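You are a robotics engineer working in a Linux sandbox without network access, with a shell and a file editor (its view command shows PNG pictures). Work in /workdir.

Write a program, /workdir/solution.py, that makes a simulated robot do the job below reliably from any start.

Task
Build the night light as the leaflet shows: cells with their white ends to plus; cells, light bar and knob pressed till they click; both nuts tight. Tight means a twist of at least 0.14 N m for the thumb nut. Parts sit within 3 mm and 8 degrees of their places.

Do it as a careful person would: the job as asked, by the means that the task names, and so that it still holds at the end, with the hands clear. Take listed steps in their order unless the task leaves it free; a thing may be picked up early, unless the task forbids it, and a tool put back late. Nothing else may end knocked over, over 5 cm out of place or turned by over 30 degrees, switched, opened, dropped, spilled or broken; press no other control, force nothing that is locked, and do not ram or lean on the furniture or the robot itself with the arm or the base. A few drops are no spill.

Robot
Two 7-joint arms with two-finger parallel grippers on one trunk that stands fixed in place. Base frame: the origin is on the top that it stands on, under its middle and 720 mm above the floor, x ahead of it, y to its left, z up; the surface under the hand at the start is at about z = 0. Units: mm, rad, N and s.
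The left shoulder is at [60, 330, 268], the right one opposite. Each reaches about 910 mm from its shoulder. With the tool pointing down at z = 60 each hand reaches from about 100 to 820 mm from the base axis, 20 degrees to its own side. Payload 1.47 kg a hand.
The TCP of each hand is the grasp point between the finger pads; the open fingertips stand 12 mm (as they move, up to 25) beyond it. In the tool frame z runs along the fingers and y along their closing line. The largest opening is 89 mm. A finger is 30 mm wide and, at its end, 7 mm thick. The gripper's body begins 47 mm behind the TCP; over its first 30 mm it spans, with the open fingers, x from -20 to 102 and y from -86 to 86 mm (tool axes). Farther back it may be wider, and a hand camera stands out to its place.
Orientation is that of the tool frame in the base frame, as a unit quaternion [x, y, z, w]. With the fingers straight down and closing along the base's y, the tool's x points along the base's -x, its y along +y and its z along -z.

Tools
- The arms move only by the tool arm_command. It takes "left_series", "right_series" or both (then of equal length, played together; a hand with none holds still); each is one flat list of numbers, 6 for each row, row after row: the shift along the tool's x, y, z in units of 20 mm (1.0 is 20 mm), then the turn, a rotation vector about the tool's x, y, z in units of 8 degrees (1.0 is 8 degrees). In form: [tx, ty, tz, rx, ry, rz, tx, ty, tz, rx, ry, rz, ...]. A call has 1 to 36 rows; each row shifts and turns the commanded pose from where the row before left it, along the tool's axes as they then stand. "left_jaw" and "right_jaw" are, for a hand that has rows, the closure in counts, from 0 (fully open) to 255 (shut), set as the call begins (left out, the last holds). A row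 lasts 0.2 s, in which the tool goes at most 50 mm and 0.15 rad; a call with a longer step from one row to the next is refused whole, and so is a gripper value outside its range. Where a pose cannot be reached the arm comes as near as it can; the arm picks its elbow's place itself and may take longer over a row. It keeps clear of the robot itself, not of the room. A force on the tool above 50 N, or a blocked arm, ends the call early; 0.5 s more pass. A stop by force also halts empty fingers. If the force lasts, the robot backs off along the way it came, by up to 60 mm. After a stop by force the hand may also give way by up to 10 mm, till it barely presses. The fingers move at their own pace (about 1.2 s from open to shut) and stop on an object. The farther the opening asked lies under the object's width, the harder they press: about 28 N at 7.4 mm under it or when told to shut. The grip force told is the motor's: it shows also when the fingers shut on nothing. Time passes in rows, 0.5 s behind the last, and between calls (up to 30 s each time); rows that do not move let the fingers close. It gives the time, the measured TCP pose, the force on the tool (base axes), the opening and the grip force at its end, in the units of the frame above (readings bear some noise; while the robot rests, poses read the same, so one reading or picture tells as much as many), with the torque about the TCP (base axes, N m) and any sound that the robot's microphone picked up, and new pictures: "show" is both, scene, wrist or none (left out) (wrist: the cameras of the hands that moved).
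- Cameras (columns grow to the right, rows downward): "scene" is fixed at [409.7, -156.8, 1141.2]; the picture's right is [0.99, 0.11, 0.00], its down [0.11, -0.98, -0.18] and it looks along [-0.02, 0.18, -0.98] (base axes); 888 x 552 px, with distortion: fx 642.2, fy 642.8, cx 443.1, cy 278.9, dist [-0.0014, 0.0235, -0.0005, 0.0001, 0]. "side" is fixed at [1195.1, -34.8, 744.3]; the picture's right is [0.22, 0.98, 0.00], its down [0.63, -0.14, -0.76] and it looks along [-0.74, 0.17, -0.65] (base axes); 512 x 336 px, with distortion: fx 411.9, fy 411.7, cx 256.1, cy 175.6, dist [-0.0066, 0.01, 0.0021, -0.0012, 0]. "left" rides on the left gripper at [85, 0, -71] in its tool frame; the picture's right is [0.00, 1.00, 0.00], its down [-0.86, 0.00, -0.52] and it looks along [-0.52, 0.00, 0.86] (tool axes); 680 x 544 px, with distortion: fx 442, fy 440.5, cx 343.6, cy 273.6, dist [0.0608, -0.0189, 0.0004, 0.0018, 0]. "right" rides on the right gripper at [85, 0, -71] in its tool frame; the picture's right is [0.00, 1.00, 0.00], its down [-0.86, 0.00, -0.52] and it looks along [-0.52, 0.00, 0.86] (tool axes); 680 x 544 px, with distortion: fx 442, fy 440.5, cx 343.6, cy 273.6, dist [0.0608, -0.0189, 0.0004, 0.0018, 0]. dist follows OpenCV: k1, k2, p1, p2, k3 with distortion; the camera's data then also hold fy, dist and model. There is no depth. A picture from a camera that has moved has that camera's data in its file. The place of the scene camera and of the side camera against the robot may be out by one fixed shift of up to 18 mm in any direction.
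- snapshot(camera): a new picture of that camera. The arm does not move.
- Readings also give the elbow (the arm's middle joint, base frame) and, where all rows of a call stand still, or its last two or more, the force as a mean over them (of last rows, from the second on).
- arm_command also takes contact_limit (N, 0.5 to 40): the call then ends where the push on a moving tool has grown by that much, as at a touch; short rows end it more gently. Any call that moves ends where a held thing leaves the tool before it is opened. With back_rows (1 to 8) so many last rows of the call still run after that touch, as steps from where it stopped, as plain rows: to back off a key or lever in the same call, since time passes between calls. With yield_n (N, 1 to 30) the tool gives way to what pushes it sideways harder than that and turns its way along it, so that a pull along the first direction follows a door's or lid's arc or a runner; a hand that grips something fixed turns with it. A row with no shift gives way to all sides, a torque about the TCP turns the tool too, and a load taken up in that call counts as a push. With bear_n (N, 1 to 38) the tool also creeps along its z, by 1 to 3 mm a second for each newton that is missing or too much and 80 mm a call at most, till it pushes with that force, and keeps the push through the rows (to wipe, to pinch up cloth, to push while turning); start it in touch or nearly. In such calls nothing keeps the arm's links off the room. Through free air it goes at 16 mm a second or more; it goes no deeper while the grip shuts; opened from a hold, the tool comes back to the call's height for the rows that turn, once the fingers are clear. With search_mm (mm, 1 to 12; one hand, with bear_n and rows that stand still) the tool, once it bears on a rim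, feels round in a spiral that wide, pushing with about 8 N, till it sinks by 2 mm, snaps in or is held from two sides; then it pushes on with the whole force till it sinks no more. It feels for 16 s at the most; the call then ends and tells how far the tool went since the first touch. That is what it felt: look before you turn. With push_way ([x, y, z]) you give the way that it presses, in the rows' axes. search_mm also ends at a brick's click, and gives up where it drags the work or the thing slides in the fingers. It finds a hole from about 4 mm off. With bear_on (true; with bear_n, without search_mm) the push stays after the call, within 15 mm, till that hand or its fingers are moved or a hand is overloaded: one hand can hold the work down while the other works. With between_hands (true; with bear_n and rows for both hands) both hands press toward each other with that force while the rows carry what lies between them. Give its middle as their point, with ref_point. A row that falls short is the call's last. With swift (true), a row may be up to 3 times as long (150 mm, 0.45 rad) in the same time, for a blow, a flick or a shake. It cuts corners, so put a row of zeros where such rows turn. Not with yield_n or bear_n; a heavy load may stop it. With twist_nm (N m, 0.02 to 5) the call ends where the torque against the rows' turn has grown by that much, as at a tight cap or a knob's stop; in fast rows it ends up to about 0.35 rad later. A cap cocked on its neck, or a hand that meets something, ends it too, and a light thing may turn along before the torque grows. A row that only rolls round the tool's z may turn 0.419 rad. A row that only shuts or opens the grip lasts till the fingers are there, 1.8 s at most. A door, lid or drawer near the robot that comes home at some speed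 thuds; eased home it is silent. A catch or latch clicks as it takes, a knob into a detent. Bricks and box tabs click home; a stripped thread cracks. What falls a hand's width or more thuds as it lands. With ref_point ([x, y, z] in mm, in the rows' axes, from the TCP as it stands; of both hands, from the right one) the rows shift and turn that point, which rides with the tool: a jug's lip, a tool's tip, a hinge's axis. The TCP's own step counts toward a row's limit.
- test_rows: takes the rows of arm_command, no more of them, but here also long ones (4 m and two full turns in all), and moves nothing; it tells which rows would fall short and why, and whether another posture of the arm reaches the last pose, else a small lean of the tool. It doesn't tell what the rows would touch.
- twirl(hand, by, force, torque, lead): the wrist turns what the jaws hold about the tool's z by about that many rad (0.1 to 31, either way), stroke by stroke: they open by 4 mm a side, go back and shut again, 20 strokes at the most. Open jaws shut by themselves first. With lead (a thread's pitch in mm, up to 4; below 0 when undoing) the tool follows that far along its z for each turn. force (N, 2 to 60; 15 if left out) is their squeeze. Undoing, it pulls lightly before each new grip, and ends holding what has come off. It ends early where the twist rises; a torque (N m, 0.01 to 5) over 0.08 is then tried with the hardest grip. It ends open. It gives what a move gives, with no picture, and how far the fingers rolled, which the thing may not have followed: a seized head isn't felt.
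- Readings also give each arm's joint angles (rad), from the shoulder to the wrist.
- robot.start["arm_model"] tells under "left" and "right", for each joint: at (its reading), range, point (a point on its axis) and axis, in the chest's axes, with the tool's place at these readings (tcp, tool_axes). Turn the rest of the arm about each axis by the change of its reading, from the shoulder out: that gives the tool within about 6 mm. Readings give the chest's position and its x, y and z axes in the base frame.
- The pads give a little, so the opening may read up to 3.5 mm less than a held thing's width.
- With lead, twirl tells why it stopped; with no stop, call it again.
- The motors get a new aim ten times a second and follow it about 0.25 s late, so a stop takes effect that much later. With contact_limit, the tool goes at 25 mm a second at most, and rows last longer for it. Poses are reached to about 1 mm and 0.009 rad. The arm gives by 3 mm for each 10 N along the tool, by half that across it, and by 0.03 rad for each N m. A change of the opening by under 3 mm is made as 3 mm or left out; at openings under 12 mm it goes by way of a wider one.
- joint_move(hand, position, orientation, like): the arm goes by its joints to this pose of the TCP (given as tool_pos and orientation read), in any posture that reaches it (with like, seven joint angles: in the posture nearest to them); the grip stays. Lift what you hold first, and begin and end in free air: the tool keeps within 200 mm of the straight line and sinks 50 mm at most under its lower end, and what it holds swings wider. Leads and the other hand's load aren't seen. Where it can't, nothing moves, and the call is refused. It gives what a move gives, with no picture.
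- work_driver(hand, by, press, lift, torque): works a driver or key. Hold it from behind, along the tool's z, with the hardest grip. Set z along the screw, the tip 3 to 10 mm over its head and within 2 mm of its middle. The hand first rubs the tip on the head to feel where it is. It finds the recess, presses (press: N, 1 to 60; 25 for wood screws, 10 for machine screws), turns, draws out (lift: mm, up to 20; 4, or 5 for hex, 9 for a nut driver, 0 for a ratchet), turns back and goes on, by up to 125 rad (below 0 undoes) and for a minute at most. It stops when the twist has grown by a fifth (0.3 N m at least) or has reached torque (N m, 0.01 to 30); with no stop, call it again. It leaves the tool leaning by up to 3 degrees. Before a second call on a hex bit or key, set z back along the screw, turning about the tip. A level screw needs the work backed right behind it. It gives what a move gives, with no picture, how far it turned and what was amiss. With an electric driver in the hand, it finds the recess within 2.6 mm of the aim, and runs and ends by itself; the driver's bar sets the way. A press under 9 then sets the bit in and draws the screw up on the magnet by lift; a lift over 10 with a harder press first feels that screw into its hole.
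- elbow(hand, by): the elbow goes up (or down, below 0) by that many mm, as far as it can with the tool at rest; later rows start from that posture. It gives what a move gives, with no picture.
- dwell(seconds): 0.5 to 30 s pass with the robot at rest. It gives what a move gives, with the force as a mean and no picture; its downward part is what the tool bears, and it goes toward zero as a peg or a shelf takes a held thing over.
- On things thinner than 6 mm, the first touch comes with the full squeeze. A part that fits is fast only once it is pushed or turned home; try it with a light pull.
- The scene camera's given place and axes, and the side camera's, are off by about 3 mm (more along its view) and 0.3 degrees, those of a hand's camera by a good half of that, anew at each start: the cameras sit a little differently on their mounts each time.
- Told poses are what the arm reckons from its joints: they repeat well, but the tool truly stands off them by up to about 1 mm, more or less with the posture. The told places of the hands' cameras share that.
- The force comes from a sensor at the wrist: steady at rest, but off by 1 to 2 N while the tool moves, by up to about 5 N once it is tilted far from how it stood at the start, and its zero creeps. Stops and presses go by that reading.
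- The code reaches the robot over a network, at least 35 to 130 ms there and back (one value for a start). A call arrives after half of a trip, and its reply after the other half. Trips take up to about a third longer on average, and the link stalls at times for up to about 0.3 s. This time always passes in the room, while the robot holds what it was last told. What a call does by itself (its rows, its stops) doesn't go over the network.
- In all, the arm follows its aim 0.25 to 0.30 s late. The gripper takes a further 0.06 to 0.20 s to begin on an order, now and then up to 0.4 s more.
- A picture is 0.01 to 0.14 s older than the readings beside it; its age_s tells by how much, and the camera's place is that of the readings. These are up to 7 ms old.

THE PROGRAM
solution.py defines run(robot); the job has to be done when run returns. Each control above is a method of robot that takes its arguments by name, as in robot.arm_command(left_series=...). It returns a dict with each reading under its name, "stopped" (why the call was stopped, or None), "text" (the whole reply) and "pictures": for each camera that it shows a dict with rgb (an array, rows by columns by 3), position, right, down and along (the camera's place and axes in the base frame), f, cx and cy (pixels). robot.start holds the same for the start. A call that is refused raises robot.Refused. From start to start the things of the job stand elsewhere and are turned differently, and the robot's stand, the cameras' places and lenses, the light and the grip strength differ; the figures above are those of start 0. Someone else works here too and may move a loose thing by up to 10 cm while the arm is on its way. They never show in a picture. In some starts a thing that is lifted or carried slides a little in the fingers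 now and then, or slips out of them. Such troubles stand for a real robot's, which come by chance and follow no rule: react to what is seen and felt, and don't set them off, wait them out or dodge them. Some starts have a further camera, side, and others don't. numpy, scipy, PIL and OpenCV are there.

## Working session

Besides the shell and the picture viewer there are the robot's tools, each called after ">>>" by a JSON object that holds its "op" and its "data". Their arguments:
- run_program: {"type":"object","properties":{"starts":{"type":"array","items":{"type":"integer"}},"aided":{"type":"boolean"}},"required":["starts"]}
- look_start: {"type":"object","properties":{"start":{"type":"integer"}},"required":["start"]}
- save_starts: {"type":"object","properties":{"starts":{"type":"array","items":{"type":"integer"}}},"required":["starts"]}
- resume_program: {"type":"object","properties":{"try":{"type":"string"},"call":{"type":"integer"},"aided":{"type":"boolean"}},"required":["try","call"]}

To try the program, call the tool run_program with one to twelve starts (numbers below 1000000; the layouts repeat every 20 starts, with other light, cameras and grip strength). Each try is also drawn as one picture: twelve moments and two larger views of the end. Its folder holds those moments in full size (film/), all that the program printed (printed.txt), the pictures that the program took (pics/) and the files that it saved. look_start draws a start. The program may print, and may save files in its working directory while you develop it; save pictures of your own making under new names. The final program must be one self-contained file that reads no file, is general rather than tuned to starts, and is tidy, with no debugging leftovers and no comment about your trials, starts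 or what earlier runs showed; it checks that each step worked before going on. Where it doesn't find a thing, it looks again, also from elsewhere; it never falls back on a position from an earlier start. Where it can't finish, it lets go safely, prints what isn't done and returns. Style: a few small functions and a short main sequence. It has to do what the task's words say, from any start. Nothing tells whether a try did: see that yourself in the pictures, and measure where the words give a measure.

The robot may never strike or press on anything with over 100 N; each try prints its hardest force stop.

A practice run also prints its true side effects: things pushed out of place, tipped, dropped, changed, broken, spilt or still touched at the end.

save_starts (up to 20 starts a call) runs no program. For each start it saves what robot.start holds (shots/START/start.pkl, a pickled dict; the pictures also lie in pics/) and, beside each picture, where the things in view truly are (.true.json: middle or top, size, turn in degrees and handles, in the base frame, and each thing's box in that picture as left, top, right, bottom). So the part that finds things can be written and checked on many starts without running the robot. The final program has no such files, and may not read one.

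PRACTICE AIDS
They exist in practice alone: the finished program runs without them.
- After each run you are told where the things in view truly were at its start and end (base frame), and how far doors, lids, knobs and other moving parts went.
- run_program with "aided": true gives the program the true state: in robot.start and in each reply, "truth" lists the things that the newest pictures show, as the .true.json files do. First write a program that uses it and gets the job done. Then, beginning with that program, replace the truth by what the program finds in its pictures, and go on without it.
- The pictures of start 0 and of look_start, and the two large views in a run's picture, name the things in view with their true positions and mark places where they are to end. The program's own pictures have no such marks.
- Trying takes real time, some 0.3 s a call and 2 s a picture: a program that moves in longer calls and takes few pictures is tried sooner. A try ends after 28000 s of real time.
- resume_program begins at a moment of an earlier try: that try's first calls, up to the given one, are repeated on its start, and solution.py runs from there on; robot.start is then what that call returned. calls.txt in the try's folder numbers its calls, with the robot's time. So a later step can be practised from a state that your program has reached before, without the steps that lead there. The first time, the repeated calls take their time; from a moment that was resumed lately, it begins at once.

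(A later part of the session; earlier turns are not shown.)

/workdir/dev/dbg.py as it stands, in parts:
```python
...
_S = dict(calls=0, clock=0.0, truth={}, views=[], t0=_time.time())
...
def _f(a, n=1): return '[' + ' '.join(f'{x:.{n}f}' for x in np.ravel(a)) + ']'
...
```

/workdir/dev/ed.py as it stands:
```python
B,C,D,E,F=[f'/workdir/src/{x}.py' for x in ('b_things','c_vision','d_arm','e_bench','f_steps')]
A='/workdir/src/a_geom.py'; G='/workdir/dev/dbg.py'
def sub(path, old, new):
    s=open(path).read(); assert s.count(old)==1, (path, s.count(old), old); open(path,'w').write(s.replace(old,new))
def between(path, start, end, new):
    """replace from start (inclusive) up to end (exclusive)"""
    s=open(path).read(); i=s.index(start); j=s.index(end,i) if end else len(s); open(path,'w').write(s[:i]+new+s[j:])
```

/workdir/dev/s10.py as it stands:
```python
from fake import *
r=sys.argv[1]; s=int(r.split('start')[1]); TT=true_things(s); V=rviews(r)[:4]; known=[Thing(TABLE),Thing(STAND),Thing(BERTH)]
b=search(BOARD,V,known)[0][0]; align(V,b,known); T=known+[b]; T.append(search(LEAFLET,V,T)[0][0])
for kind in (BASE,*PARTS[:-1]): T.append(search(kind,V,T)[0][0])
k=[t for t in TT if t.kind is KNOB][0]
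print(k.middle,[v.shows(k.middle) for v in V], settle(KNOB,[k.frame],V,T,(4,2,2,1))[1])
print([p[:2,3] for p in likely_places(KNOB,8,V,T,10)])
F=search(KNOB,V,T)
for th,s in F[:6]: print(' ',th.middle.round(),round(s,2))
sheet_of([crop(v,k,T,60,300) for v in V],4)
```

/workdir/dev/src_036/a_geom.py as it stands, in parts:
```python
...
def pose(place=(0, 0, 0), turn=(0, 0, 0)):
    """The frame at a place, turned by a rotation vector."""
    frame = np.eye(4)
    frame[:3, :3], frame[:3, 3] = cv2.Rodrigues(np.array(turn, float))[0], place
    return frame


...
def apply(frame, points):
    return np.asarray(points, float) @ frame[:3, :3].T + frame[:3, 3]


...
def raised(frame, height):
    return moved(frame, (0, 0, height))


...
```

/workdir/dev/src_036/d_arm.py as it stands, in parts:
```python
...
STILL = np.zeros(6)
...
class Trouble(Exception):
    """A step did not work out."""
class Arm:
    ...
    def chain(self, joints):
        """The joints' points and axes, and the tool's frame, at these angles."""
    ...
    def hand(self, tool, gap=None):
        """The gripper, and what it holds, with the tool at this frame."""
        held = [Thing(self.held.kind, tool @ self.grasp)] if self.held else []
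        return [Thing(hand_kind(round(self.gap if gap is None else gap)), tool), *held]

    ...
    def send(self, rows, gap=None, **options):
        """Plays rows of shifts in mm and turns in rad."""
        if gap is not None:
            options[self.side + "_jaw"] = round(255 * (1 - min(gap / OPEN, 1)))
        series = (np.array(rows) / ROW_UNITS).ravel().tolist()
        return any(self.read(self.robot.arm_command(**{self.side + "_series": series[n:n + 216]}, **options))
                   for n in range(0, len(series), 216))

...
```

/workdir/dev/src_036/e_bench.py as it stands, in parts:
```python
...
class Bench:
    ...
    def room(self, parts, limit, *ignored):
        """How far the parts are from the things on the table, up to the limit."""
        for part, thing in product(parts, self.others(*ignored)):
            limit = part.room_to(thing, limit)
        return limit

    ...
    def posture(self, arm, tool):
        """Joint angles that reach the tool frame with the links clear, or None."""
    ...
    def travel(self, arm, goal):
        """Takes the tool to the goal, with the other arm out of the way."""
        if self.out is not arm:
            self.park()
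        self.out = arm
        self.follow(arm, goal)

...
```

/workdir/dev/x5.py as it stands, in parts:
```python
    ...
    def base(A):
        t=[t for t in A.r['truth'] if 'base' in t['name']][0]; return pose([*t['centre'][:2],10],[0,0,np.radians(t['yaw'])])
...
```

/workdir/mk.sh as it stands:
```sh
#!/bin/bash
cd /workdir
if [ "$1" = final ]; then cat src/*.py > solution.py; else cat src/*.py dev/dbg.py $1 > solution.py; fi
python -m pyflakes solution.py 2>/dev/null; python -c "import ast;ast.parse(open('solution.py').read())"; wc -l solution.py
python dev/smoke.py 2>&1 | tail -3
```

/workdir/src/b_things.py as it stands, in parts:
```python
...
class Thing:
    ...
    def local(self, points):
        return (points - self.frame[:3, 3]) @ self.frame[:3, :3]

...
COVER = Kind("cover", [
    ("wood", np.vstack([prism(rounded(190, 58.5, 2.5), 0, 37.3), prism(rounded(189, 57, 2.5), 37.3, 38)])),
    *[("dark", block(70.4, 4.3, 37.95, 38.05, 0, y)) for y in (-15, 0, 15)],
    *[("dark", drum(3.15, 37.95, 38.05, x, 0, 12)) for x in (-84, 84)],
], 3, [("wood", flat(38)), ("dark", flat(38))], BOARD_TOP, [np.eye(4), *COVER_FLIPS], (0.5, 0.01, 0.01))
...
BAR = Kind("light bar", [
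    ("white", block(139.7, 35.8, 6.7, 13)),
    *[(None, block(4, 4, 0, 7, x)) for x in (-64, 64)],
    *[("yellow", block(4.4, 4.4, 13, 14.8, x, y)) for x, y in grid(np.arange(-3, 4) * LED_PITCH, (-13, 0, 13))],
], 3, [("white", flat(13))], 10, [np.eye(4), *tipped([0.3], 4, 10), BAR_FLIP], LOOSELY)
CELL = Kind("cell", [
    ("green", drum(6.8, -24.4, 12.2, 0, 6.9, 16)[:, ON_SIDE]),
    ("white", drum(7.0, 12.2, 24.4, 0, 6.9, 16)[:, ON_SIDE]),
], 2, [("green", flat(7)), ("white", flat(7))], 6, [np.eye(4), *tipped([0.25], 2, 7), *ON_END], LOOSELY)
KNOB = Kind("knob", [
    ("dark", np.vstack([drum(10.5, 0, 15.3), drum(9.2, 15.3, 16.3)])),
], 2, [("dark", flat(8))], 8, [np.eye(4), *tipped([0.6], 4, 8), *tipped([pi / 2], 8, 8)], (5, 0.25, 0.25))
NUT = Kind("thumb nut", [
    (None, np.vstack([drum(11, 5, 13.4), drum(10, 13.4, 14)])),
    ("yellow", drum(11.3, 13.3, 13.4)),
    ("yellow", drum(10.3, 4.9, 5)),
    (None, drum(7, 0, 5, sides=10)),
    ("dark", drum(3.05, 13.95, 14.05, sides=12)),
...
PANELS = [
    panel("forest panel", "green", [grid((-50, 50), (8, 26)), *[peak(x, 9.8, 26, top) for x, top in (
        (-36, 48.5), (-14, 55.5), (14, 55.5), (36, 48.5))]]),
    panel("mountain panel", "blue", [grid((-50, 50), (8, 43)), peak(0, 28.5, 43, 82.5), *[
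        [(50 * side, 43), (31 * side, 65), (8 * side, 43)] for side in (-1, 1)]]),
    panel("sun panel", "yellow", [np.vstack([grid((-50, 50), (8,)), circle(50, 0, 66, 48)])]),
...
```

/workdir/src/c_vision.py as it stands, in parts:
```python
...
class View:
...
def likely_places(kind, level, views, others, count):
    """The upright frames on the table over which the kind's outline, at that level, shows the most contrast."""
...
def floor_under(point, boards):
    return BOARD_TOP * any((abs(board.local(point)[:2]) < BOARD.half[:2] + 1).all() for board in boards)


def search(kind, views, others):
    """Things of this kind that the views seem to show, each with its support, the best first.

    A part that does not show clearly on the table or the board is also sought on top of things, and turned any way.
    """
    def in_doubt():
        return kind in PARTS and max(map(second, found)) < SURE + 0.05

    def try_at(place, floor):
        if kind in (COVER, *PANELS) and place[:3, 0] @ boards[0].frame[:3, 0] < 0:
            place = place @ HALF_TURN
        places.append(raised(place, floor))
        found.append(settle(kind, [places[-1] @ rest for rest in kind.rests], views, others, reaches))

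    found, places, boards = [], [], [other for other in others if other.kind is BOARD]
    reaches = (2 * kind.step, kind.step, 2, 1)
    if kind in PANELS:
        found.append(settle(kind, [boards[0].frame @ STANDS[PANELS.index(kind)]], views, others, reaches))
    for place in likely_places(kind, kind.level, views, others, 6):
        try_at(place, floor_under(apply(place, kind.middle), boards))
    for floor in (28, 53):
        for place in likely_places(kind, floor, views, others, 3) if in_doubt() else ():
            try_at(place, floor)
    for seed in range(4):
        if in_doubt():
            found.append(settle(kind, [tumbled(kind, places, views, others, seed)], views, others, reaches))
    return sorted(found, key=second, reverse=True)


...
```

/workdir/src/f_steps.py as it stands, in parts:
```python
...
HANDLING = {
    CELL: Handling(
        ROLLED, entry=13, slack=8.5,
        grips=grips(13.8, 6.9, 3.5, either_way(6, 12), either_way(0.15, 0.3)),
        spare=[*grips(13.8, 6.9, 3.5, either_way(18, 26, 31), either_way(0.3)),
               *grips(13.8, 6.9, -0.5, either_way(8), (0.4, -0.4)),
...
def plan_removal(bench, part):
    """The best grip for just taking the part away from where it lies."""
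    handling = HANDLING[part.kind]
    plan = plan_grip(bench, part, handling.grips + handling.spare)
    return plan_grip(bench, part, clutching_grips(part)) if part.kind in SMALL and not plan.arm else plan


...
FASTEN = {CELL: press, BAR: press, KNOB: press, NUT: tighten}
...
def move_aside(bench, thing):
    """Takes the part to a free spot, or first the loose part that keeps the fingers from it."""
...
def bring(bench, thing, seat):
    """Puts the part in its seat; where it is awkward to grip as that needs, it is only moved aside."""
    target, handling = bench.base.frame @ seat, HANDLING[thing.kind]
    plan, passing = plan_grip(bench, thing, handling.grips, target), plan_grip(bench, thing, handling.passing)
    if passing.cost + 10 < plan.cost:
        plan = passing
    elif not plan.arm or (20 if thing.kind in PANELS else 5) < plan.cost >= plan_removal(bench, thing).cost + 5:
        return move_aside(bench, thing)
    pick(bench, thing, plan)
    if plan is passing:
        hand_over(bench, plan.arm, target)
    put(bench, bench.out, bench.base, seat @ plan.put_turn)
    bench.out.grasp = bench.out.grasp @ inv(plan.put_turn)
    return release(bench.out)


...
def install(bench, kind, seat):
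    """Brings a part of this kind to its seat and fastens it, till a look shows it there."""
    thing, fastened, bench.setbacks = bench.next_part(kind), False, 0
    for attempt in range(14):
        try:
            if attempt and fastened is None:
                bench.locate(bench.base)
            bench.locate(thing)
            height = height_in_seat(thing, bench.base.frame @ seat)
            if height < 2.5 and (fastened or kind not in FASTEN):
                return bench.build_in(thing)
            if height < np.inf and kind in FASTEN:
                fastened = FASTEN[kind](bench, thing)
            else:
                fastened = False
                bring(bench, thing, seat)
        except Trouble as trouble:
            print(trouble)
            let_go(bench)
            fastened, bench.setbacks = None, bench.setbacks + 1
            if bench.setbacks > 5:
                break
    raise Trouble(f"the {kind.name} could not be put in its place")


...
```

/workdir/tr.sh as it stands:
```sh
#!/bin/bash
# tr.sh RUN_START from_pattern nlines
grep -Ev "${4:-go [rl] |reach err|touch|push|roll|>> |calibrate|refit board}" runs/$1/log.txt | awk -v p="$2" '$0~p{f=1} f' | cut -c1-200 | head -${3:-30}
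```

View /workdir/v/a.png

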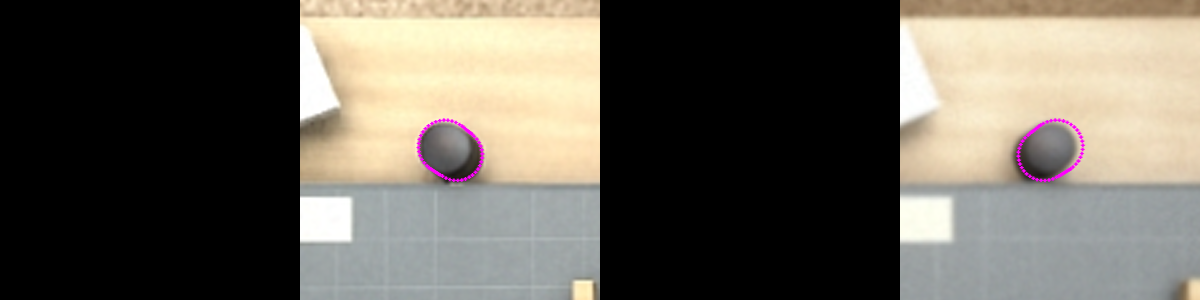

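```bash
cd /workdir; PYTHONPATH=dev python - <<'EOF'
from ed import *
sub(C,'''    for place in likely_places(kind, kind.level, views, others, 6):
        try_at(place, floor_under(apply(place, kind.middle), boards))
''','''    for rank, place in enumerate(likely_places(kind, kind.level, views, others, 14)):
        if rank < 6 or in_doubt():
            try_at(place, floor_under(apply(place, kind.middle), boards))
''')
sub(F,'''    elif not plan.arm or (20 if thing.kind in PANELS else 5) < plan.cost >= plan_removal(bench, thing).cost + 5:
        return move_aside(bench, thing)
''','''    elif plan.cost > (20 if thing.kind in PANELS else 5) and plan.cost >= plan_removal(bench, thing).cost + 5:
        return move_aside(bench, thing)
''')
EOF
cd dev; python s10.py 029_start178 | tail -6; cd ..
for d in runs/02[3-9]_* runs/03[0-46]_*; do [ -f $d/log.txt ] && awk -v d=$d '/ picked /{t=$2+0; n=0} / held /{n++} /slipped out/{print $6,$7, $2-t "s", "looks:" n, d}' $d/log.txt; done | sort | awk '{printf "%s %s %s %s | ", $1, $3, $4, substr($5,15)} END{print ""}'
```

```text
  [663.  -3.   5.] 0.91
  [ 499. -204.   11.] 0.41
  [397. 329.  20.] 0.34
  [394. 337.  21.] 0.24
  [499. 271.  21.] 0.22
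  [569. 322.  20.] 0.22
cell 10s looks:1 223 | cell 2s looks:1 217 | cell 4s looks:1 230 | cell 5s looks:1 228 | cell 6s looks:1 166 | cell 6s looks:1 219 | cell 6s looks:1 226 | cell 7s looks:1 170 | cell 9s looks:2 173 | cover 6s looks:1 125 | knob 3s looks:1 214 | knob 6s looks:1 228 | light 3s looks:1 163 | light 5s looks:1 166 | light 5s looks:1 228 | thumb 1s looks:1 166 | thumb 1s looks:1 217 | thumb 4s looks:1 232 | thumb 6s looks:1 223 | 
```

```bash
cd /workdir; cat > dev/x_dropC.py <<'EOF'

# ---- drop drill: lets each part fall several times on its way, to exercise the recovery
_put, _dropped = put, {}
_DROP = {CELL: 3, BAR: 2, COVER: 1, NUT: 3, KNOB: 2}
def put(bench, arm, anchor, seat):
    thing = arm.held
    if _dropped.get(thing, 0) >= _DROP.get(thing.kind, 0) or anchor is not bench.base: return _put(bench, arm, anchor, seat)
    _dropped[thing] = _dropped.get(thing, 0) + 1; rng = np.random.default_rng(int(abs(arm.tool[:3, 3].sum()) * 1000))
    goal = raised(anchor.frame @ seat @ inv(arm.grasp), HANDLING[thing.kind].entry + 30) @ pose((0, rng.choice((-45, 45, 0)), 0))
    q = bench.posture(arm, goal); f = rng.uniform(0.35, 1.0)
    if q is None: return _put(bench, arm, anchor, seat)
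    mid = arm.chain(arm.joints + f * (q - arm.joints))[2]; mid = raised(mid, max(0, max(goal[2, 3], arm.tool[2, 3], 95) - mid[2, 3]))
    while bench.room(arm.hand(mid), 14) < 14: mid = raised(mid, 10)
    bench.travel(arm, mid)
    d = (goal - mid)[:3, 3] * (1, 1, 0) + (.01, 0, 0); d = inv(mid)[:3, :3] @ d / norm(d) * rng.uniform(2, 14)
    if bench.room(arm.hand(mid @ pose(3 * d)), 8) < 8: d = d * 0
    arm.held = None; thing.frame = raised(arm.tool @ arm.grasp, (arm.taken_at - arm.tool)[2, 3])
    arm.send([np.r_[d, 0, 0, 0]] * 3, arm.gap + 8); arm.aim = arm.tool; arm.send([STILL] * 5)
    bench.setbacks -= 1; _S['again'] = True
    raise Trouble(f"DRILL dropped {thing.kind.name} at {_f(mid[:3, 3], 0)} base {_f(bench.base.local(mid[:3, 3]), 0)}")
STEPS = [*STEPS[:4], (NUT, (84, 18, 52)), STEPS[6]]
FASTEN[NUT] = lambda bench, nut: True
_install = install
def install(bench, kind, seat):
    try: _install(bench, kind, seat)
    except Trouble as t:
        print('FAILED', t)
        if kind is COVER: raise
import builtins
def print(*a, **k):
    if k or "FAILED" in a or "CRASH" in a: builtins.print(*a, **k)
EOF
sed -i 's/for attempt in range(14):/for attempt in range(18):/' src/f_steps.py; ./mk.sh dev/x_dropC.py
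```

```text
1719 solution.py
smoke ok
```

>>> {"op": "run_program", "data": {"starts": [101,102,103,104,105,106,107,108,109,110,111,112], "aided": true}}

```text
start 101: the program ran to its end; ended at 2279 s after 1082 calls; force stops 0; side effects: nl cell0 on the floor; picture: runs/037_start101/film.png
truly, at the start (base frame, mm): slotted cover middle [413.0, 87.0, 29.0], turned -100.0 degrees; forest panel middle [580.0, 305.0, 38.0], turned 90.0 degrees; mountain panel middle [495.0, 305.0, 52.0], turned 90.0 degrees; sun panel middle [408.0, 305.0, 68.0], turned 90.0 degrees; battery cell middle [477.0, -242.0, 7.0], turned 126.0 degrees; battery cell middle [529.0, -143.0, 17.0], turned 178.0 degrees; light bar middle [551.0, -51.0, 21.0], turned 162.0 degrees; thumb nut middle [440.0, -145.0, 29.0], turned 90.0 degrees; thumb nut middle [440.0, -80.0, 29.0], turned 90.0 degrees; dimmer knob middle [331.0, -103.0, 18.0], turned 8.0 degrees; night light leaflet middle [172.0, -12.0, 133.0], turned 94.0 degrees; night light kit board middle [490.0, 100.0, 14.0], turned 90.0 degrees; night light base middle [520.0, 100.0, 39.0], turned 90.0 degrees
truly, at the end (base frame, mm): slotted cover middle [405.0, 1.0, 29.0], turned -30.0 degrees; forest panel middle [580.0, 305.0, 38.0], turned 90.0 degrees; mountain panel middle [495.0, 305.0, 52.0], turned 90.0 degrees; sun panel middle [409.0, 305.0, 68.0], turned 90.0 degrees; battery cell middle [917.0, -4.0, -713.0], turned -14.0 degrees; battery cell middle [502.0, 132.0, 31.0], turned 90.0 degrees; light bar middle [536.0, 98.0, 27.0], turned 95.0 degrees; thumb nut middle [440.0, -145.0, 29.0], turned 90.0 degrees; thumb nut middle [449.0, -113.0, 17.0], turned -42.0 degrees; dimmer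 knob middle [331.0, -103.0, 18.0], turned 8.0 degrees
FAILED the cell could not be put in its place
FAILED the light bar could not be put in its place
FAILED the cover could not be put in its place

start 102: the program ran to its end; ended at 3015 s after 1415 calls; force stops 0; side effects: none; picture: runs/037_start102/film.png
truly, at the start (base frame, mm): slotted cover middle [359.0, 115.0, 29.0], turned -123.0 degrees; forest panel middle [626.0, 88.0, 38.0], turned 45.0 degrees; mountain panel middle [566.0, 148.0, 52.0], turned 45.0 degrees; sun panel middle [505.0, 210.0, 68.0], turned 45.0 degrees; battery cell middle [194.0, -252.0, 7.0], turned -152.0 degrees; battery cell middle [83.0, -167.0, 7.0], turned 137.0 degrees; light bar middle [329.0, -254.0, 20.0], turned -11.0 degrees; thumb nut middle [209.0, -131.0, 29.0], turned 45.0 degrees; thumb nut middle [255.0, -85.0, 29.0], turned 45.0 degrees; dimmer knob middle [425.0, -226.0, 12.0], turned -166.0 degrees; night light base middle [438.0, -14.0, 39.0], turned 45.0 degrees
truly, at the end (base frame, mm): slotted cover middle [425.0, 1.0, 39.0], turned -134.0 degrees; forest panel middle [626.0, 88.0, 38.0], turned 45.0 degrees; mountain panel middle [566.0, 148.0, 52.0], turned 45.0 degrees; sun panel middle [505.0, 210.0, 68.0], turned 45.0 degrees; battery cell middle [444.0, 22.0, 31.0], turned 46.0 degrees; battery cell middle [403.0, -20.0, 31.0], turned 45.0 degrees; light bar middle [496.0, -86.0, 17.0], turned 39.0 degrees; thumb nut middle [350.0, 69.0, 20.0], turned 154.0 degrees; thumb nut middle [255.0, -85.0, 29.0], turned 45.0 degrees; dimmer knob middle [459.0, -32.0, 31.0], turned 127.0 degrees; night light leaflet middle [257.0, 278.0, 133.0], turned 44.0 degrees
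FAILED the light bar could not be put in its place
FAILED the thumb nut could not be put in its place

start 103: the program ran to its end; ended at 1587 s after 906 calls; force stops 0; side effects: none; picture: runs/037_start103/film.png
truly, at the start (base frame, mm): slotted cover middle [343.0, 81.0, 29.0], turned 45.0 degrees; forest panel middle [626.0, 88.0, 38.0], turned 45.0 degrees; mountain panel middle [566.0, 148.0, 52.0], turned 45.0 degrees; sun panel middle [505.0, 210.0, 68.0], turned 45.0 degrees; battery cell middle [177.0, -214.0, 7.0], turned 84.0 degrees; battery cell middle [161.0, -85.0, 17.0], turned -24.0 degrees; light bar middle [311.0, -249.0, 20.0], turned -137.0 degrees; thumb nut middle [209.0, -131.0, 29.0], turned 45.0 degrees; thumb nut middle [255.0, -85.0, 29.0], turned 45.0 degrees; dimmer knob middle [496.0, -132.0, 18.0], turned -64.0 degrees; night light leaflet middle [255.0, 277.0, 133.0], turned 42.0 degrees; night light kit board middle [417.0, 7.0, 14.0], turned 45.0 degrees; night light base middle [438.0, -14.0, 39.0], turned 45.0 degrees
truly, at the end (base frame, mm): slotted cover middle [426.0, 0.0, 39.0], turned 44.0 degrees; forest panel middle [626.0, 88.0, 38.0], turned 45.0 degrees; mountain panel middle [566.0, 148.0, 52.0], turned 45.0 degrees; sun panel middle [505.0, 209.0, 68.0], turned 45.0 degrees; battery cell middle [405.0, -21.0, 31.0], turned 45.0 degrees; battery cell middle [447.0, 20.0, 31.0], turned 44.0 degrees; light bar middle [387.0, 51.0, 17.0], turned 58.0 degrees; thumb nut middle [209.0, -131.0, 29.0], turned 45.0 degrees; thumb nut middle [486.0, 59.0, 70.0], turned 112.0 degrees; dimmer knob middle [460.0, -34.0, 31.0], turned -79.0 degrees; night light leaflet middle [255.0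, 277.0, 133.0], turned 42.0 degrees
FAILED the light bar could not be put in its place

start 104: the program ran to its end; ended at 2625 s after 1217 calls; force stops 0; side effects: nl cell1 on the floor; picture: runs/037_start104/film.png
truly, at the start (base frame, mm): slotted cover middle [347.0, 105.0, 29.0], turned -138.0 degrees; forest panel middle [626.0, 88.0, 38.0], turned 45.0 degrees; mountain panel middle [566.0, 148.0, 52.0], turned 45.0 degrees; sun panel middle [505.0, 210.0, 68.0], turned 45.0 degrees; battery cell middle [167.0, -295.0, 7.0], turned 137.0 degrees; battery cell middle [167.0, -179.0, 14.0], turned -131.0 degrees; light bar middle [373.0, -149.0, 18.0], turned -57.0 degrees; thumb nut middle [209.0, -131.0, 29.0], turned 45.0 degrees; thumb nut middle [255.0, -85.0, 29.0], turned 45.0 degrees; dimmer knob middle [246.0, 17.0, 18.0], turned 43.0 degrees; night light leaflet middle [271.0, 297.0, 133.0], turned 46.0 degrees; night light kit board middle [417.0, 7.0, 14.0], turned 45.0 degrees; night light base middle [438.0, -14.0, 39.0], turned 45.0 degrees
truly, at the end (base frame, mm): slotted cover middle [433.0, 6.0, 39.0], turned -135.0 degrees; forest panel middle [626.0, 88.0, 38.0], turned 45.0 degrees; mountain panel middle [566.0, 148.0, 52.0], turned 45.0 degrees; sun panel middle [505.0, 210.0, 68.0], turned 45.0 degrees; battery cell middle [167.0, -295.0, 7.0], turned 137.0 degrees; battery cell middle [676.0, -288.0, -713.0], turned 59.0 degrees; light bar middle [433.0, 6.0, 40.0], turned 45.0 degrees; thumb nut middle [209.0, -131.0, 29.0], turned 45.0 degrees; thumb nut middle [493.0, 65.0, 70.0], turned 171.0 degrees; dimmer knob middle [467.0, -28.0, 31.0], turned -93.0 degrees; night light leaflet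 middle [271.0, 297.0, 133.0], turned 46.0 degrees
FAILED the cell could not be put in its place
FAILED the cell could not be put in its place

start 105: the program ran to its end; ended at 2428 s after 1193 calls; force stops 0; side effects: none; picture: runs/037_start105/film.png
truly, at the start (base frame, mm): slotted cover middle [367.0, 35.0, 29.0], turned 106.0 degrees; forest panel middle [580.0, 205.0, 38.0], turned 90.0 degrees; mountain panel middle [495.0, 205.0, 52.0], turned 90.0 degrees; sun panel middle [410.0, 205.0, 68.0], turned 90.0 degrees; battery cell middle [527.0, -338.0, 7.0], turned -25.0 degrees; battery cell middle [380.0, -164.0, 17.0], turned -35.0 degrees; light bar middle [535.0, -162.0, 19.0], turned -169.0 degrees; thumb nut middle [440.0, -245.0, 29.0], turned 90.0 degrees; thumb nut middle [440.0, -180.0, 29.0], turned 90.0 degrees; dimmer knob middle [663.0, -213.0, 11.0], turned -98.0 degrees; night light base middle [520.0, 0.0, 39.0], turned 90.0 degrees; night light kit board middle [490.0, 0.0, 14.0], turned 90.0 degrees; night light leaflet middle [181.0, -31.0, 133.0], turned 94.0 degrees
truly, at the end (base frame, mm): slotted cover middle [497.0, 3.0, 39.0], turned 90.0 degrees; forest panel middle [580.0, 205.0, 38.0], turned 90.0 degrees; mountain panel middle [495.0, 205.0, 52.0], turned 90.0 degrees; sun panel middle [410.0, 205.0, 68.0], turned 90.0 degrees; battery cell middle [496.0, -27.0, 31.0], turned 89.0 degrees; battery cell middle [496.0, 32.0, 31.0], turned 90.0 degrees; light bar middle [448.0, 38.0, 22.0], turned 90.0 degrees; thumb nut middle [479.0, -2.0, 65.0], turned 155.0 degrees; thumb nut middle [440.0, -180.0, 29.0], turned 90.0 degrees; dimmer knob middle [544.0, 3.0, 31.0], turned 88.0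 degrees
FAILED the light bar could not be put in its place
FAILED the thumb nut could not be put in its place

start 106: the program ran to its end; ended at 2126 s after 1129 calls; force stops 0; side effects: none; picture: runs/037_start106/film.png
truly, at the start (base frame, mm): slotted cover middle [385.0, 100.0, 29.0], turned 90.0 degrees; forest panel middle [580.0, 305.0, 38.0], turned 90.0 degrees; mountain panel middle [495.0, 305.0, 52.0], turned 90.0 degrees; sun panel middle [409.0, 305.0, 68.0], turned 90.0 degrees; battery cell middle [529.0, -153.0, 17.0], turned 86.0 degrees; battery cell middle [612.0, -181.0, 17.0], turned 10.0 degrees; light bar middle [590.0, -105.0, 20.0], turned 90.0 degrees; thumb nut middle [440.0, -145.0, 29.0], turned 90.0 degrees; thumb nut middle [440.0, -80.0, 29.0], turned 90.0 degrees; dimmer knob middle [440.0, -211.0, 8.0], turned -132.0 degrees; night light kit board middle [490.0, 100.0, 14.0], turned 90.0 degrees; night light base middle [520.0, 100.0, 39.0], turned 90.0 degrees; night light leaflet middle [196.0, 67.0, 133.0], turned 88.0 degrees
truly, at the end (base frame, mm): slotted cover middle [500.0, 101.0, 39.0], turned 90.0 degrees; forest panel middle [580.0, 305.0, 38.0], turned 90.0 degrees; mountain panel middle [495.0, 305.0, 52.0], turned 90.0 degrees; sun panel middle [410.0, 305.0, 68.0], turned 90.0 degrees; battery cell middle [500.0, 129.0, 31.0], turned 90.0 degrees; battery cell middle [500.0, 70.0, 31.0], turned 90.0 degrees; light bar middle [435.0, 75.0, 17.0], turned 88.0 degrees; thumb nut middle [440.0, -145.0, 29.0], turned 90.0 degrees; thumb nut middle [500.0, 184.0, 70.0], turned 92.0 degrees; dimmer knob middle [548.0, 100.0, 31.0], turned -148.0 degrees
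FAILED the light bar could not be put in its place

start 107: the program ran to its end; ended at 2228 s after 1159 calls; force stops 0; side effects: none; picture: runs/037_start107/film.png
truly, at the start (base frame, mm): slotted cover middle [374.0, -31.0, 29.0], turned 68.0 degrees; forest panel middle [580.0, 205.0, 38.0], turned 90.0 degrees; mountain panel middle [495.0, 205.0, 52.0], turned 90.0 degrees; sun panel middle [408.0, 205.0, 68.0], turned 90.0 degrees; battery cell middle [468.0, -343.0, 7.0], turned -154.0 degrees; battery cell middle [365.0, -216.0, 17.0], turned -77.0 degrees; light bar middle [613.0, -155.0, 18.0], turned -86.0 degrees; thumb nut middle [440.0, -245.0, 29.0], turned 90.0 degrees; thumb nut middle [440.0, -180.0, 29.0], turned 90.0 degrees; dimmer knob middle [553.0, -208.0, 18.0], turned -80.0 degrees; night light base middle [520.0, 0.0, 39.0], turned 90.0 degrees; night light kit board middle [490.0, 0.0, 14.0], turned 90.0 degrees; night light leaflet middle [176.0, -37.0, 133.0], turned 89.0 degrees
truly, at the end (base frame, mm): slotted cover middle [501.0, 0.0, 39.0], turned 90.0 degrees; forest panel middle [580.0, 205.0, 38.0], turned 90.0 degrees; mountain panel middle [495.0, 205.0, 52.0], turned 90.0 degrees; sun panel middle [409.0, 205.0, 68.0], turned 90.0 degrees; battery cell middle [501.0, -30.0, 31.0], turned 90.0 degrees; battery cell middle [502.0, 29.0, 31.0], turned 90.0 degrees; light bar middle [502.0, 0.0, 40.0], turned -90.0 degrees; thumb nut middle [502.0, 84.0, 70.0], turned 69.0 degrees; thumb nut middle [440.0, -180.0, 29.0], turned 88.0 degrees; dimmer knob middle [550.0, 0.0, 31.0], turned -105.0 degrees

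start 108: the program ran to its end; ended at 2314 s after 1227 calls; force stops 0; side effects: none; picture: runs/037_start108/film.png
truly, at the start (base frame, mm): slotted cover middle [385.0, 100.0, 29.0], turned 90.0 degrees; forest panel middle [580.0, 305.0, 38.0], turned 90.0 degrees; mountain panel middle [495.0, 305.0, 52.0], turned 90.0 degrees; sun panel middle [409.0, 305.0, 68.0], turned 90.0 degrees; battery cell middle [527.0, -158.0, 17.0], turned 111.0 degrees; battery cell middle [352.0, -101.0, 17.0], turned 140.0 degrees; light bar middle [644.0, 115.0, 17.0], turned 93.0 degrees; thumb nut middle [440.0, -145.0, 29.0], turned 90.0 degrees; thumb nut middle [440.0, -80.0, 29.0], turned 90.0 degrees; dimmer knob middle [316.0, 193.0, 11.0], turned -91.0 degrees; night light leaflet middle [171.0, 5.0, 133.0], turned 92.0 degrees; night light kit board middle [490.0, 100.0, 14.0], turned 90.0 degrees; night light base middle [520.0, 100.0, 39.0], turned 90.0 degrees
truly, at the end (base frame, mm): slotted cover middle [500.0, 99.0, 39.0], turned 90.0 degrees; forest panel middle [580.0, 305.0, 38.0], turned 90.0 degrees; mountain panel middle [495.0, 305.0, 52.0], turned 90.0 degrees; sun panel middle [410.0, 305.0, 68.0], turned 90.0 degrees; battery cell middle [501.0, 70.0, 31.0], turned 90.0 degrees; battery cell middle [501.0, 129.0, 31.0], turned 90.0 degrees; light bar middle [501.0, 100.0, 40.0], turned -90.0 degrees; thumb nut middle [440.0, -145.0, 29.0], turned 90.0 degrees; thumb nut middle [511.0, 159.0, 65.0], turned 76.0 degrees; dimmer knob middle [549.0, 99.0, 31.0], turned -176.0 degrees
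FAILED the thumb nut could not be put in its place

start 109: the program ran to its end; ended at 2357 s after 1159 calls; force stops 0; side effects: none; picture: runs/037_start109/film.png
truly, at the start (base frame, mm): slotted cover middle [385.0, 0.0, 29.0], turned 90.0 degrees; forest panel middle [580.0, 205.0, 38.0], turned 90.0 degrees; mountain panel middle [495.0, 205.0, 52.0], turned 90.0 degrees; sun panel middle [408.0, 205.0, 68.0], turned 90.0 degrees; battery cell middle [479.0, -324.0, 7.0], turned -148.0 degrees; battery cell middle [381.0, -307.0, 15.0], turned 98.0 degrees; light bar middle [627.0, -160.0, 17.0], turned -78.0 degrees; thumb nut middle [440.0, -245.0, 29.0], turned 90.0 degrees; thumb nut middle [440.0, -180.0, 29.0], turned 90.0 degrees; dimmer knob middle [567.0, -272.0, 18.0], turned 157.0 degrees; night light leaflet middle [204.0, 33.0, 133.0], turned 87.0 degrees; night light kit board middle [490.0, 0.0, 14.0], turned 90.0 degrees; night light base middle [520.0, 0.0, 39.0], turned 90.0 degrees
truly, at the end (base frame, mm): slotted cover middle [501.0, 1.0, 39.0], turned 90.0 degrees; forest panel middle [580.0, 205.0, 38.0], turned 90.0 degrees; mountain panel middle [495.0, 205.0, 52.0], turned 90.0 degrees; sun panel middle [409.0, 205.0, 68.0], turned 90.0 degrees; battery cell middle [501.0, -29.0, 31.0], turned 90.0 degrees; battery cell middle [501.0, 30.0, 31.0], turned 90.0 degrees; light bar middle [501.0, 1.0, 40.0], turned -90.0 degrees; thumb nut middle [461.0, 95.0, 20.0], turned 113.0 degrees; thumb nut middle [440.0, -180.0, 29.0], turned 90.0 degrees; dimmer knob middle [549.0, 1.0, 31.0], turned -155.0 degrees
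FAILED the thumb nut could not be put in its place

start 110: the program ran to its end; ended at 1396 s after 649 calls; force stops 0; side effects: none; picture: runs/037_start110/film.png
truly, at the start (base frame, mm): slotted cover middle [540.0, -64.0, 29.0], turned -126.0 degrees; forest panel middle [661.0, 124.0, 38.0], turned 45.0 degrees; mountain panel middle [601.0, 184.0, 52.0], turned 45.0 degrees; sun panel middle [540.0, 245.0, 68.0], turned 45.0 degrees; battery cell middle [256.0, -174.0, 17.0], turned 23.0 degrees; battery cell middle [323.0, 188.0, 7.0], turned 70.0 degrees; light bar middle [442.0, -169.0, 17.0], turned 145.0 degrees; thumb nut middle [244.0, -95.0, 29.0], turned 45.0 degrees; thumb nut middle [290.0, -49.0, 29.0], turned 45.0 degrees; dimmer knob middle [375.0, 34.0, 18.0], turned -96.0 degrees; night light base middle [474.0, 21.0, 39.0], turned 45.0 degrees
truly, at the end (base frame, mm): slotted cover middle [492.0, -2.0, 39.0], turned -133.0 degrees; forest panel middle [661.0, 124.0, 38.0], turned 45.0 degrees; mountain panel middle [601.0, 184.0, 52.0], turned 45.0 degrees; sun panel middle [540.0, 245.0, 68.0], turned 45.0 degrees; battery cell middle [477.0, 52.0, 31.0], turned 46.0 degrees; battery cell middle [292.0, 162.0, 7.0], turned 47.0 degrees; light bar middle [456.0, 31.0, 40.0], turned -134.0 degrees; thumb nut middle [244.0, -95.0, 29.0], turned 45.0 degrees; thumb nut middle [290.0, -50.0, 29.0], turned 45.0 degrees; dimmer knob middle [373.0, 34.0, 18.0], turned -95.0 degrees; night light leaflet middle [213.0, 234.0, 133.0], turned 47.0 degrees
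FAILED the cell could not be put in its place
FAILED the cover could not be put in its place

start 111: the program ran to its end; ended at 2815 s after 1448 calls; force stops 0; side effects: none; picture: runs/037_start111/film.png
truly, at the start (base frame, mm): slotted cover middle [385.0, 100.0, 29.0], turned 90.0 degrees; forest panel middle [580.0, 305.0, 38.0], turned 90.0 degrees; mountain panel middle [495.0, 305.0, 52.0], turned 90.0 degrees; sun panel middle [408.0, 305.0, 68.0], turned 90.0 degrees; battery cell middle [488.0, -215.0, 7.0], turned 176.0 degrees; battery cell middle [573.0, -111.0, 17.0], turned -116.0 degrees; light bar middle [638.0, -187.0, 12.0], turned -178.0 degrees; thumb nut middle [440.0, -145.0, 29.0], turned 90.0 degrees; thumb nut middle [440.0, -80.0, 29.0], turned 90.0 degrees; dimmer knob middle [378.0, -215.0, 8.0], turned -162.0 degrees; night light base middle [520.0, 100.0, 39.0], turned 90.0 degrees; night light kit board middle [490.0, 100.0, 14.0], turned 90.0 degrees; night light leaflet middle [195.0, 58.0, 133.0], turned 91.0 degrees
truly, at the end (base frame, mm): slotted cover middle [500.0, 101.0, 39.0], turned 90.0 degrees; forest panel middle [580.0, 305.0, 38.0], turned 90.0 degrees; mountain panel middle [495.0, 305.0, 52.0], turned 90.0 degrees; sun panel middle [410.0, 305.0, 68.0], turned 90.0 degrees; battery cell middle [501.0, 71.0, 31.0], turned 90.0 degrees; battery cell middle [501.0, 130.0, 31.0], turned 90.0 degrees; light bar middle [501.0, 101.0, 40.0], turned -90.0 degrees; thumb nut middle [440.0, -145.0, 29.0], turned 90.0 degrees; thumb nut middle [501.0, 185.0, 70.0], turned -142.0 degrees; dimmer knob middle [549.0, 101.0, 31.0], turned 56.0 degrees

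start 112: the program ran to its end; ended at 1504 s after 852 calls; force stops 0; side effects: none; picture: runs/037_start112/film.png
truly, at the start (base frame, mm): slotted cover middle [385.0, 100.0, 29.0], turned 90.0 degrees; forest panel middle [580.0, 305.0, 38.0], turned 90.0 degrees; mountain panel middle [495.0, 305.0, 52.0], turned 90.0 degrees; sun panel middle [408.0, 305.0, 68.0], turned 90.0 degrees; battery cell middle [473.0, -215.0, 7.0], turned -174.0 degrees; battery cell middle [691.0, -139.0, 7.0], turned -91.0 degrees; light bar middle [653.0, 120.0, 12.0], turned 54.0 degrees; thumb nut middle [440.0, -145.0, 29.0], turned 90.0 degrees; thumb nut middle [440.0, -80.0, 29.0], turned 90.0 degrees; dimmer knob middle [349.0, -108.0, 18.0], turned 125.0 degrees; night light leaflet middle [204.0, 47.0, 133.0], turned 89.0 degrees; night light kit board middle [490.0, 100.0, 14.0], turned 90.0 degrees; night light base middle [520.0, 100.0, 39.0], turned 90.0 degrees
truly, at the end (base frame, mm): slotted cover middle [424.0, 97.0, 29.0], turned 90.0 degrees; forest panel middle [580.0, 305.0, 38.0], turned 90.0 degrees; mountain panel middle [495.0, 305.0, 52.0], turned 90.0 degrees; sun panel middle [410.0, 305.0, 68.0], turned 90.0 degrees; battery cell middle [495.0, 141.0, 31.0], turned 91.0 degrees; battery cell middle [496.0, 82.0, 31.0], turned 90.0 degrees; light bar middle [469.0, 111.0, 25.0], turned -90.0 degrees; thumb nut middle [440.0, -145.0, 29.0], turned 90.0 degrees; thumb nut middle [440.0, -80.0, 29.0], turned 90.0 degrees; dimmer knob middle [349.0, -108.0, 18.0], turned 125.0 degrees
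FAILED the light bar could not be put in its place
FAILED the cover could not be put in its place
```

```bash
cd /workdir; for s in 102 103 105 106 112; do echo "== $s"; ./tr.sh 037_start$s "DRILL dropped light" 400 | grep -Ev "refit (base|cell|knob)|held " | awk '/DONE|plan cover/{exit} {print}' | cut -c1-150 | awk '{k=$3 $4 $5; if (k!=p) print; p=k}' | head -26; done
```

```text
== 102
#379 672s !!! TROUBLE DRILL dropped light bar at [454 -53 102] base [-18 -42 93] 
#384 680s   refit light bar n2 0.31 [456.1 -56.0 8.7] yaw 42.5 lean 12.9 | d [-28.9 26.0 -8.3] yaw 43 tilt 180
#396 699s search light bar 0.94 [486.1 -82.9 15.5] yaw 42.8 lean 179.2 | d [1.1 -0.9 -1.5] yaw 43 tilt 180 (4 cpu)
#400 710s   refit light bar n2 0.75 [485.7 -84.2 18.8] yaw 42.8 lean 168.1 | d [0.7 -2.2 1.8] yaw 43 tilt 180
#400 710s seat? light bar inf miss [60.9 -84.9 -21.8]
#400 710s plan light bar direct inf 
#400 710s !!! TROUBLE no grip was found for the light bar 
#404 716s   refit light bar n2 0.83 [485.4 -83.9 18.5] yaw 42.7 lean 167.5 | d [0.4 -1.9 1.5] yaw 43 tilt 180
#408 722s seat? light bar inf miss [61.0 -84.1 -25.6]
#408 722s plan light bar direct inf 
#408 722s !!! TROUBLE no grip was found for the light bar 
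#412 730s   refit light bar n2 0.83 [486.4 -83.3 18.1] yaw 42.9 lean 168.2 | d [1.4 -1.3 1.1] yaw 43 tilt 180
#416 737s seat? light bar inf miss [61.8 -84.9 -23.0]
#416 737s plan light bar direct inf 
#416 737s !!! TROUBLE no grip was found for the light bar 
#420 745s   refit light bar n2 0.83 [485.4 -83.8 18.7] yaw 42.8 lean 167.9 | d [0.4 -1.8 1.7] yaw 43 tilt 180
#424 752s seat? light bar inf miss [60.8 -85.0 -21.7]
#424 752s plan light bar direct inf 
#424 752s !!! TROUBLE no grip was found for the light bar 
#428 762s   refit light bar n2 0.74 [486.8 -84.6 17.7] yaw 43.2 lean 169.2 | d [1.8 -2.6 0.7] yaw 43 tilt 180
#432 770s seat? light bar inf miss [61.1 -85.0 -22.0]
#432 770s plan light bar direct inf 
#432 770s !!! TROUBLE no grip was found for the light bar 
#436 778s   refit light bar n2 0.90 [487.0 -85.6 15.5] yaw 42.8 lean 169.6 | d [2.0 -3.6 -1.5] yaw 43 tilt 180
#440 785s seat? light bar inf miss [61.1 -84.9 -21.9]
#440 785s plan light bar direct inf 
== 103
#280 496s !!! TROUBLE DRILL dropped light bar at [405 -23 122] base [-32 17 111] 
#285 504s   refit light bar n2 0.13 [417.3 -7.8 27.8] yaw 42.9 lean 15.8 | d [17.3 -47.8 4.8] yaw 41 tilt 165
#297 523s search light bar 0.53 [401.2 38.3 34.6] yaw -135.8 lean 153.8 | d [1.2 -1.7 11.6] yaw 41 tilt 165 (13 cpu)
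#301 542s   refit light bar n2 0.90 [400.7 39.9 21.8] yaw -139.0 lean 164.4 | d [0.7 -0.1 -1.2] yaw 41 tilt 165
#301 542s seat? light bar inf miss [-26.1 39.3 -18.9]
#301 542s plan light bar direct inf 
== 105
#361 641s !!! TROUBLE DRILL dropped light bar at [549 -67 113] base [-68 -31 103] 
#366 648s   refit light bar n2 0.04 [543.2 -58.2 14.1] yaw -56.7 lean 16.7 | d [-30.8 -22.2 -16.9] yaw 129 tilt 168
#378 668s search light bar 0.78 [574.0 -36.5 29.3] yaw 129.1 lean 168.4 | d [0.0 -0.5 -1.7] yaw 129 tilt 168 (4 cpu)
#382 679s   refit light bar n2 0.95 [574.0 -36.1 29.2] yaw 129.2 lean 168.4 | d [0.0 -0.1 -1.8] yaw 129 tilt 168
#382 679s seat? light bar inf miss [72.7 -38.3 -10.3]
#382 679s plan light bar direct inf 
#389 693s picked light bar last look 0.93 [573.5 -36.7 29.3] yaw 129.2 lean 168.4 in tool [55.2 0.0 18.3] gap 35.9 F [0.0 -0.1 -0.1]
#404 720s released
#407 724s handed over
#412 732s !!! TROUBLE DRILL dropped light bar at [422 13 247] base [10 98 238] 
#417 739s   refit light bar n2 0.08 [415.0 10.4 42.1] yaw 111.7 lean 19.8 | d [-44.0 -26.6 19.1] yaw 90 tilt 161
#421 745s search light bar 0.97 [459.3 36.2 21.2] yaw 89.7 lean 160.4 | d [0.3 -0.8 -1.8] yaw 90 tilt 161 (4 cpu)
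#425 756s   refit light bar n2 0.96 [459.3 36.4 21.2] yaw 89.7 lean 160.6 | d [0.3 -0.6 -1.8] yaw 90 tilt 161
#425 756s seat? light bar inf miss [-42.5 35.0 -18.9]
#425 756s plan light bar direct inf 
== 106
#487 894s !!! TROUBLE DRILL dropped light bar at [533 4 111] base [-94 -14 102] 
#492 906s   refit light bar n2 0.69 [534.8 7.8 23.8] yaw 94.5 lean 18.5 | d [1.8 -1.2 0.8] yaw 94 tilt 9
#496 913s seat? light bar inf miss [31.3 -90.2 -16.4]
#496 913s plan light bar direct 3.0 right gap 49 grip [-30.0 0.0 30.1] z [0.00 -0.00 -1.00] tool z [-0.14 0.06 -0.99]
#502 927s picked light bar last look 0.88 [533.4 8.1 23.0] yaw 94.0 lean 8.9 in tool [29.5 0.0 22.9] gap 36.0 F [0.2 0.0 0.2]
#509 937s !!! TROUBLE DRILL dropped light bar at [480 48 111] base [-50 40 102] 
#514 944s   refit light bar n2 0.14 [476.5 88.4 15.7] yaw 92.1 lean 12.2 | d [40.5 13.4 -1.3] yaw 88 tilt 180
#526 965s search light bar 0.83 [434.9 73.4 15.2] yaw -91.7 lean 170.6 | d [-1.1 -1.6 -1.8] yaw 88 tilt 180 (4 cpu)
#530 978s   refit light bar n2 0.77 [435.0 73.9 17.2] yaw -91.8 lean 168.6 | d [-1.0 -1.1 0.2] yaw 88 tilt 180
#530 978s seat? light bar inf miss [-67.0 -24.6 -22.2]
#530 978s plan light bar direct inf 
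== 112
#453 813s !!! TROUBLE DRILL dropped light bar at [523 121 101] base [22 -3 91] 
#458 820s   refit light bar n2 0.88 [546.1 100.2 34.5] yaw -47.5 lean 16.5 | d [1.1 1.2 1.5] yaw -45 tilt 16
#462 826s seat? light bar inf miss [44.4 -0.1 -5.9]
#462 826s plan light bar direct 2.7 left gap 49 grip [0.0 3.6 27.8] z [0.00 -0.20 -0.98] tool z [-0.13 0.15 -0.98]
#468 838s picked light bar last look 0.91 [545.8 100.1 34.3] yaw -47.6 lean 16.4 in tool [0.1 0.0 20.4] gap 36.5 F [0.1 0.2 0.2]
#474 847s !!! TROUBLE DRILL dropped light bar at [506 100 104] base [-0 13 94] 
#479 855s   refit light bar n2 0.30 [494.1 88.2 30.1] yaw -89.6 lean 25.0 | d [18.1 -14.8 5.1] yaw -90 tilt 55
#491 874s search light bar 0.57 [490.3 100.9 33.0] yaw -90.1 lean 173.9 | d [14.3 -2.1 8.0] yaw -90 tilt 55 (18 cpu)
#495 899s   refit light bar n2 0.52 [490.6 100.8 34.2] yaw -89.8 lean 169.8 | d [14.6 -2.2 9.2] yaw -90 tilt 55
#495 899s seat? light bar inf miss [-11.0 0.3 -6.3]
#495 899s plan light bar direct inf 
#495 899s !!! TROUBLE no grip was found for the light bar 
#499 906s   refit light bar n2 0.53 [491.5 100.6 35.6] yaw -90.3 lean 173.8 | d [15.5 -2.4 10.6] yaw -90 tilt 55
#503 913s seat? light bar inf miss [-11.1 -0.7 -6.7]
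#503 913s plan light bar direct inf 
#503 913s !!! TROUBLE no grip was found for the light bar 
#507 921s   refit light bar n2 0.58 [489.9 100.3 32.8] yaw -89.9 lean 175.6 | d [13.9 -2.7 7.8] yaw -90 tilt 55
#511 930s seat? light bar inf miss [-12.4 3.7 -3.6]
#511 930s plan light bar direct inf 
#511 930s !!! TROUBLE no grip was found for the light bar 
#515 937s   refit light bar n2 0.51 [488.0 103.8 40.6] yaw -89.8 lean 172.2 | d [12.0 0.8 15.6] yaw -90 tilt 55
#519 944s seat? light bar inf miss [-11.3 3.2 -6.4]
#519 944s plan light bar direct inf 
#519 944s !!! TROUBLE no grip was found for the light bar 
#523 952s   refit light bar n2 0.56 [490.4 102.9 33.4] yaw -89.9 lean 177.5 | d [14.4 -0.1 8.4] yaw -90 tilt 55
#527 959s seat? light bar inf miss [-11.0 3.1 -7.0]
```

```bash
cd /workdir/dev; cat s4.py; python s4.py 4 037_start102:485,-82,17:398,400 037_start106:436,75,17:528,530 037_start112:476,103,25:493,495 037_start103:400,40,23:299,301 2>&1 | tail -3
```

```text
from off import *
# s4.py cols RUN:x,y,z:calls ... crops round a point
ims=[]; cols=int(sys.argv[1])
for a in sys.argv[2:]:
    r,p,calls=a.split(':'); vs=rviews(r); p=np.array(eval(p),float)
    for c in map(int,calls.split(',')):
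        v=min(vs,key=lambda v:abs(v.call-c)); t=Thing(CLEARINGS[2],pose(p-(0,0,27)))
        ims.append(crop(v,t,[],60,1400//cols,1.0)); cv2.putText(ims[-1],f"{r[9:]}#{v.call}",(2,12),0,.45,(0,0,255))
sheet_of(ims,cols)
```

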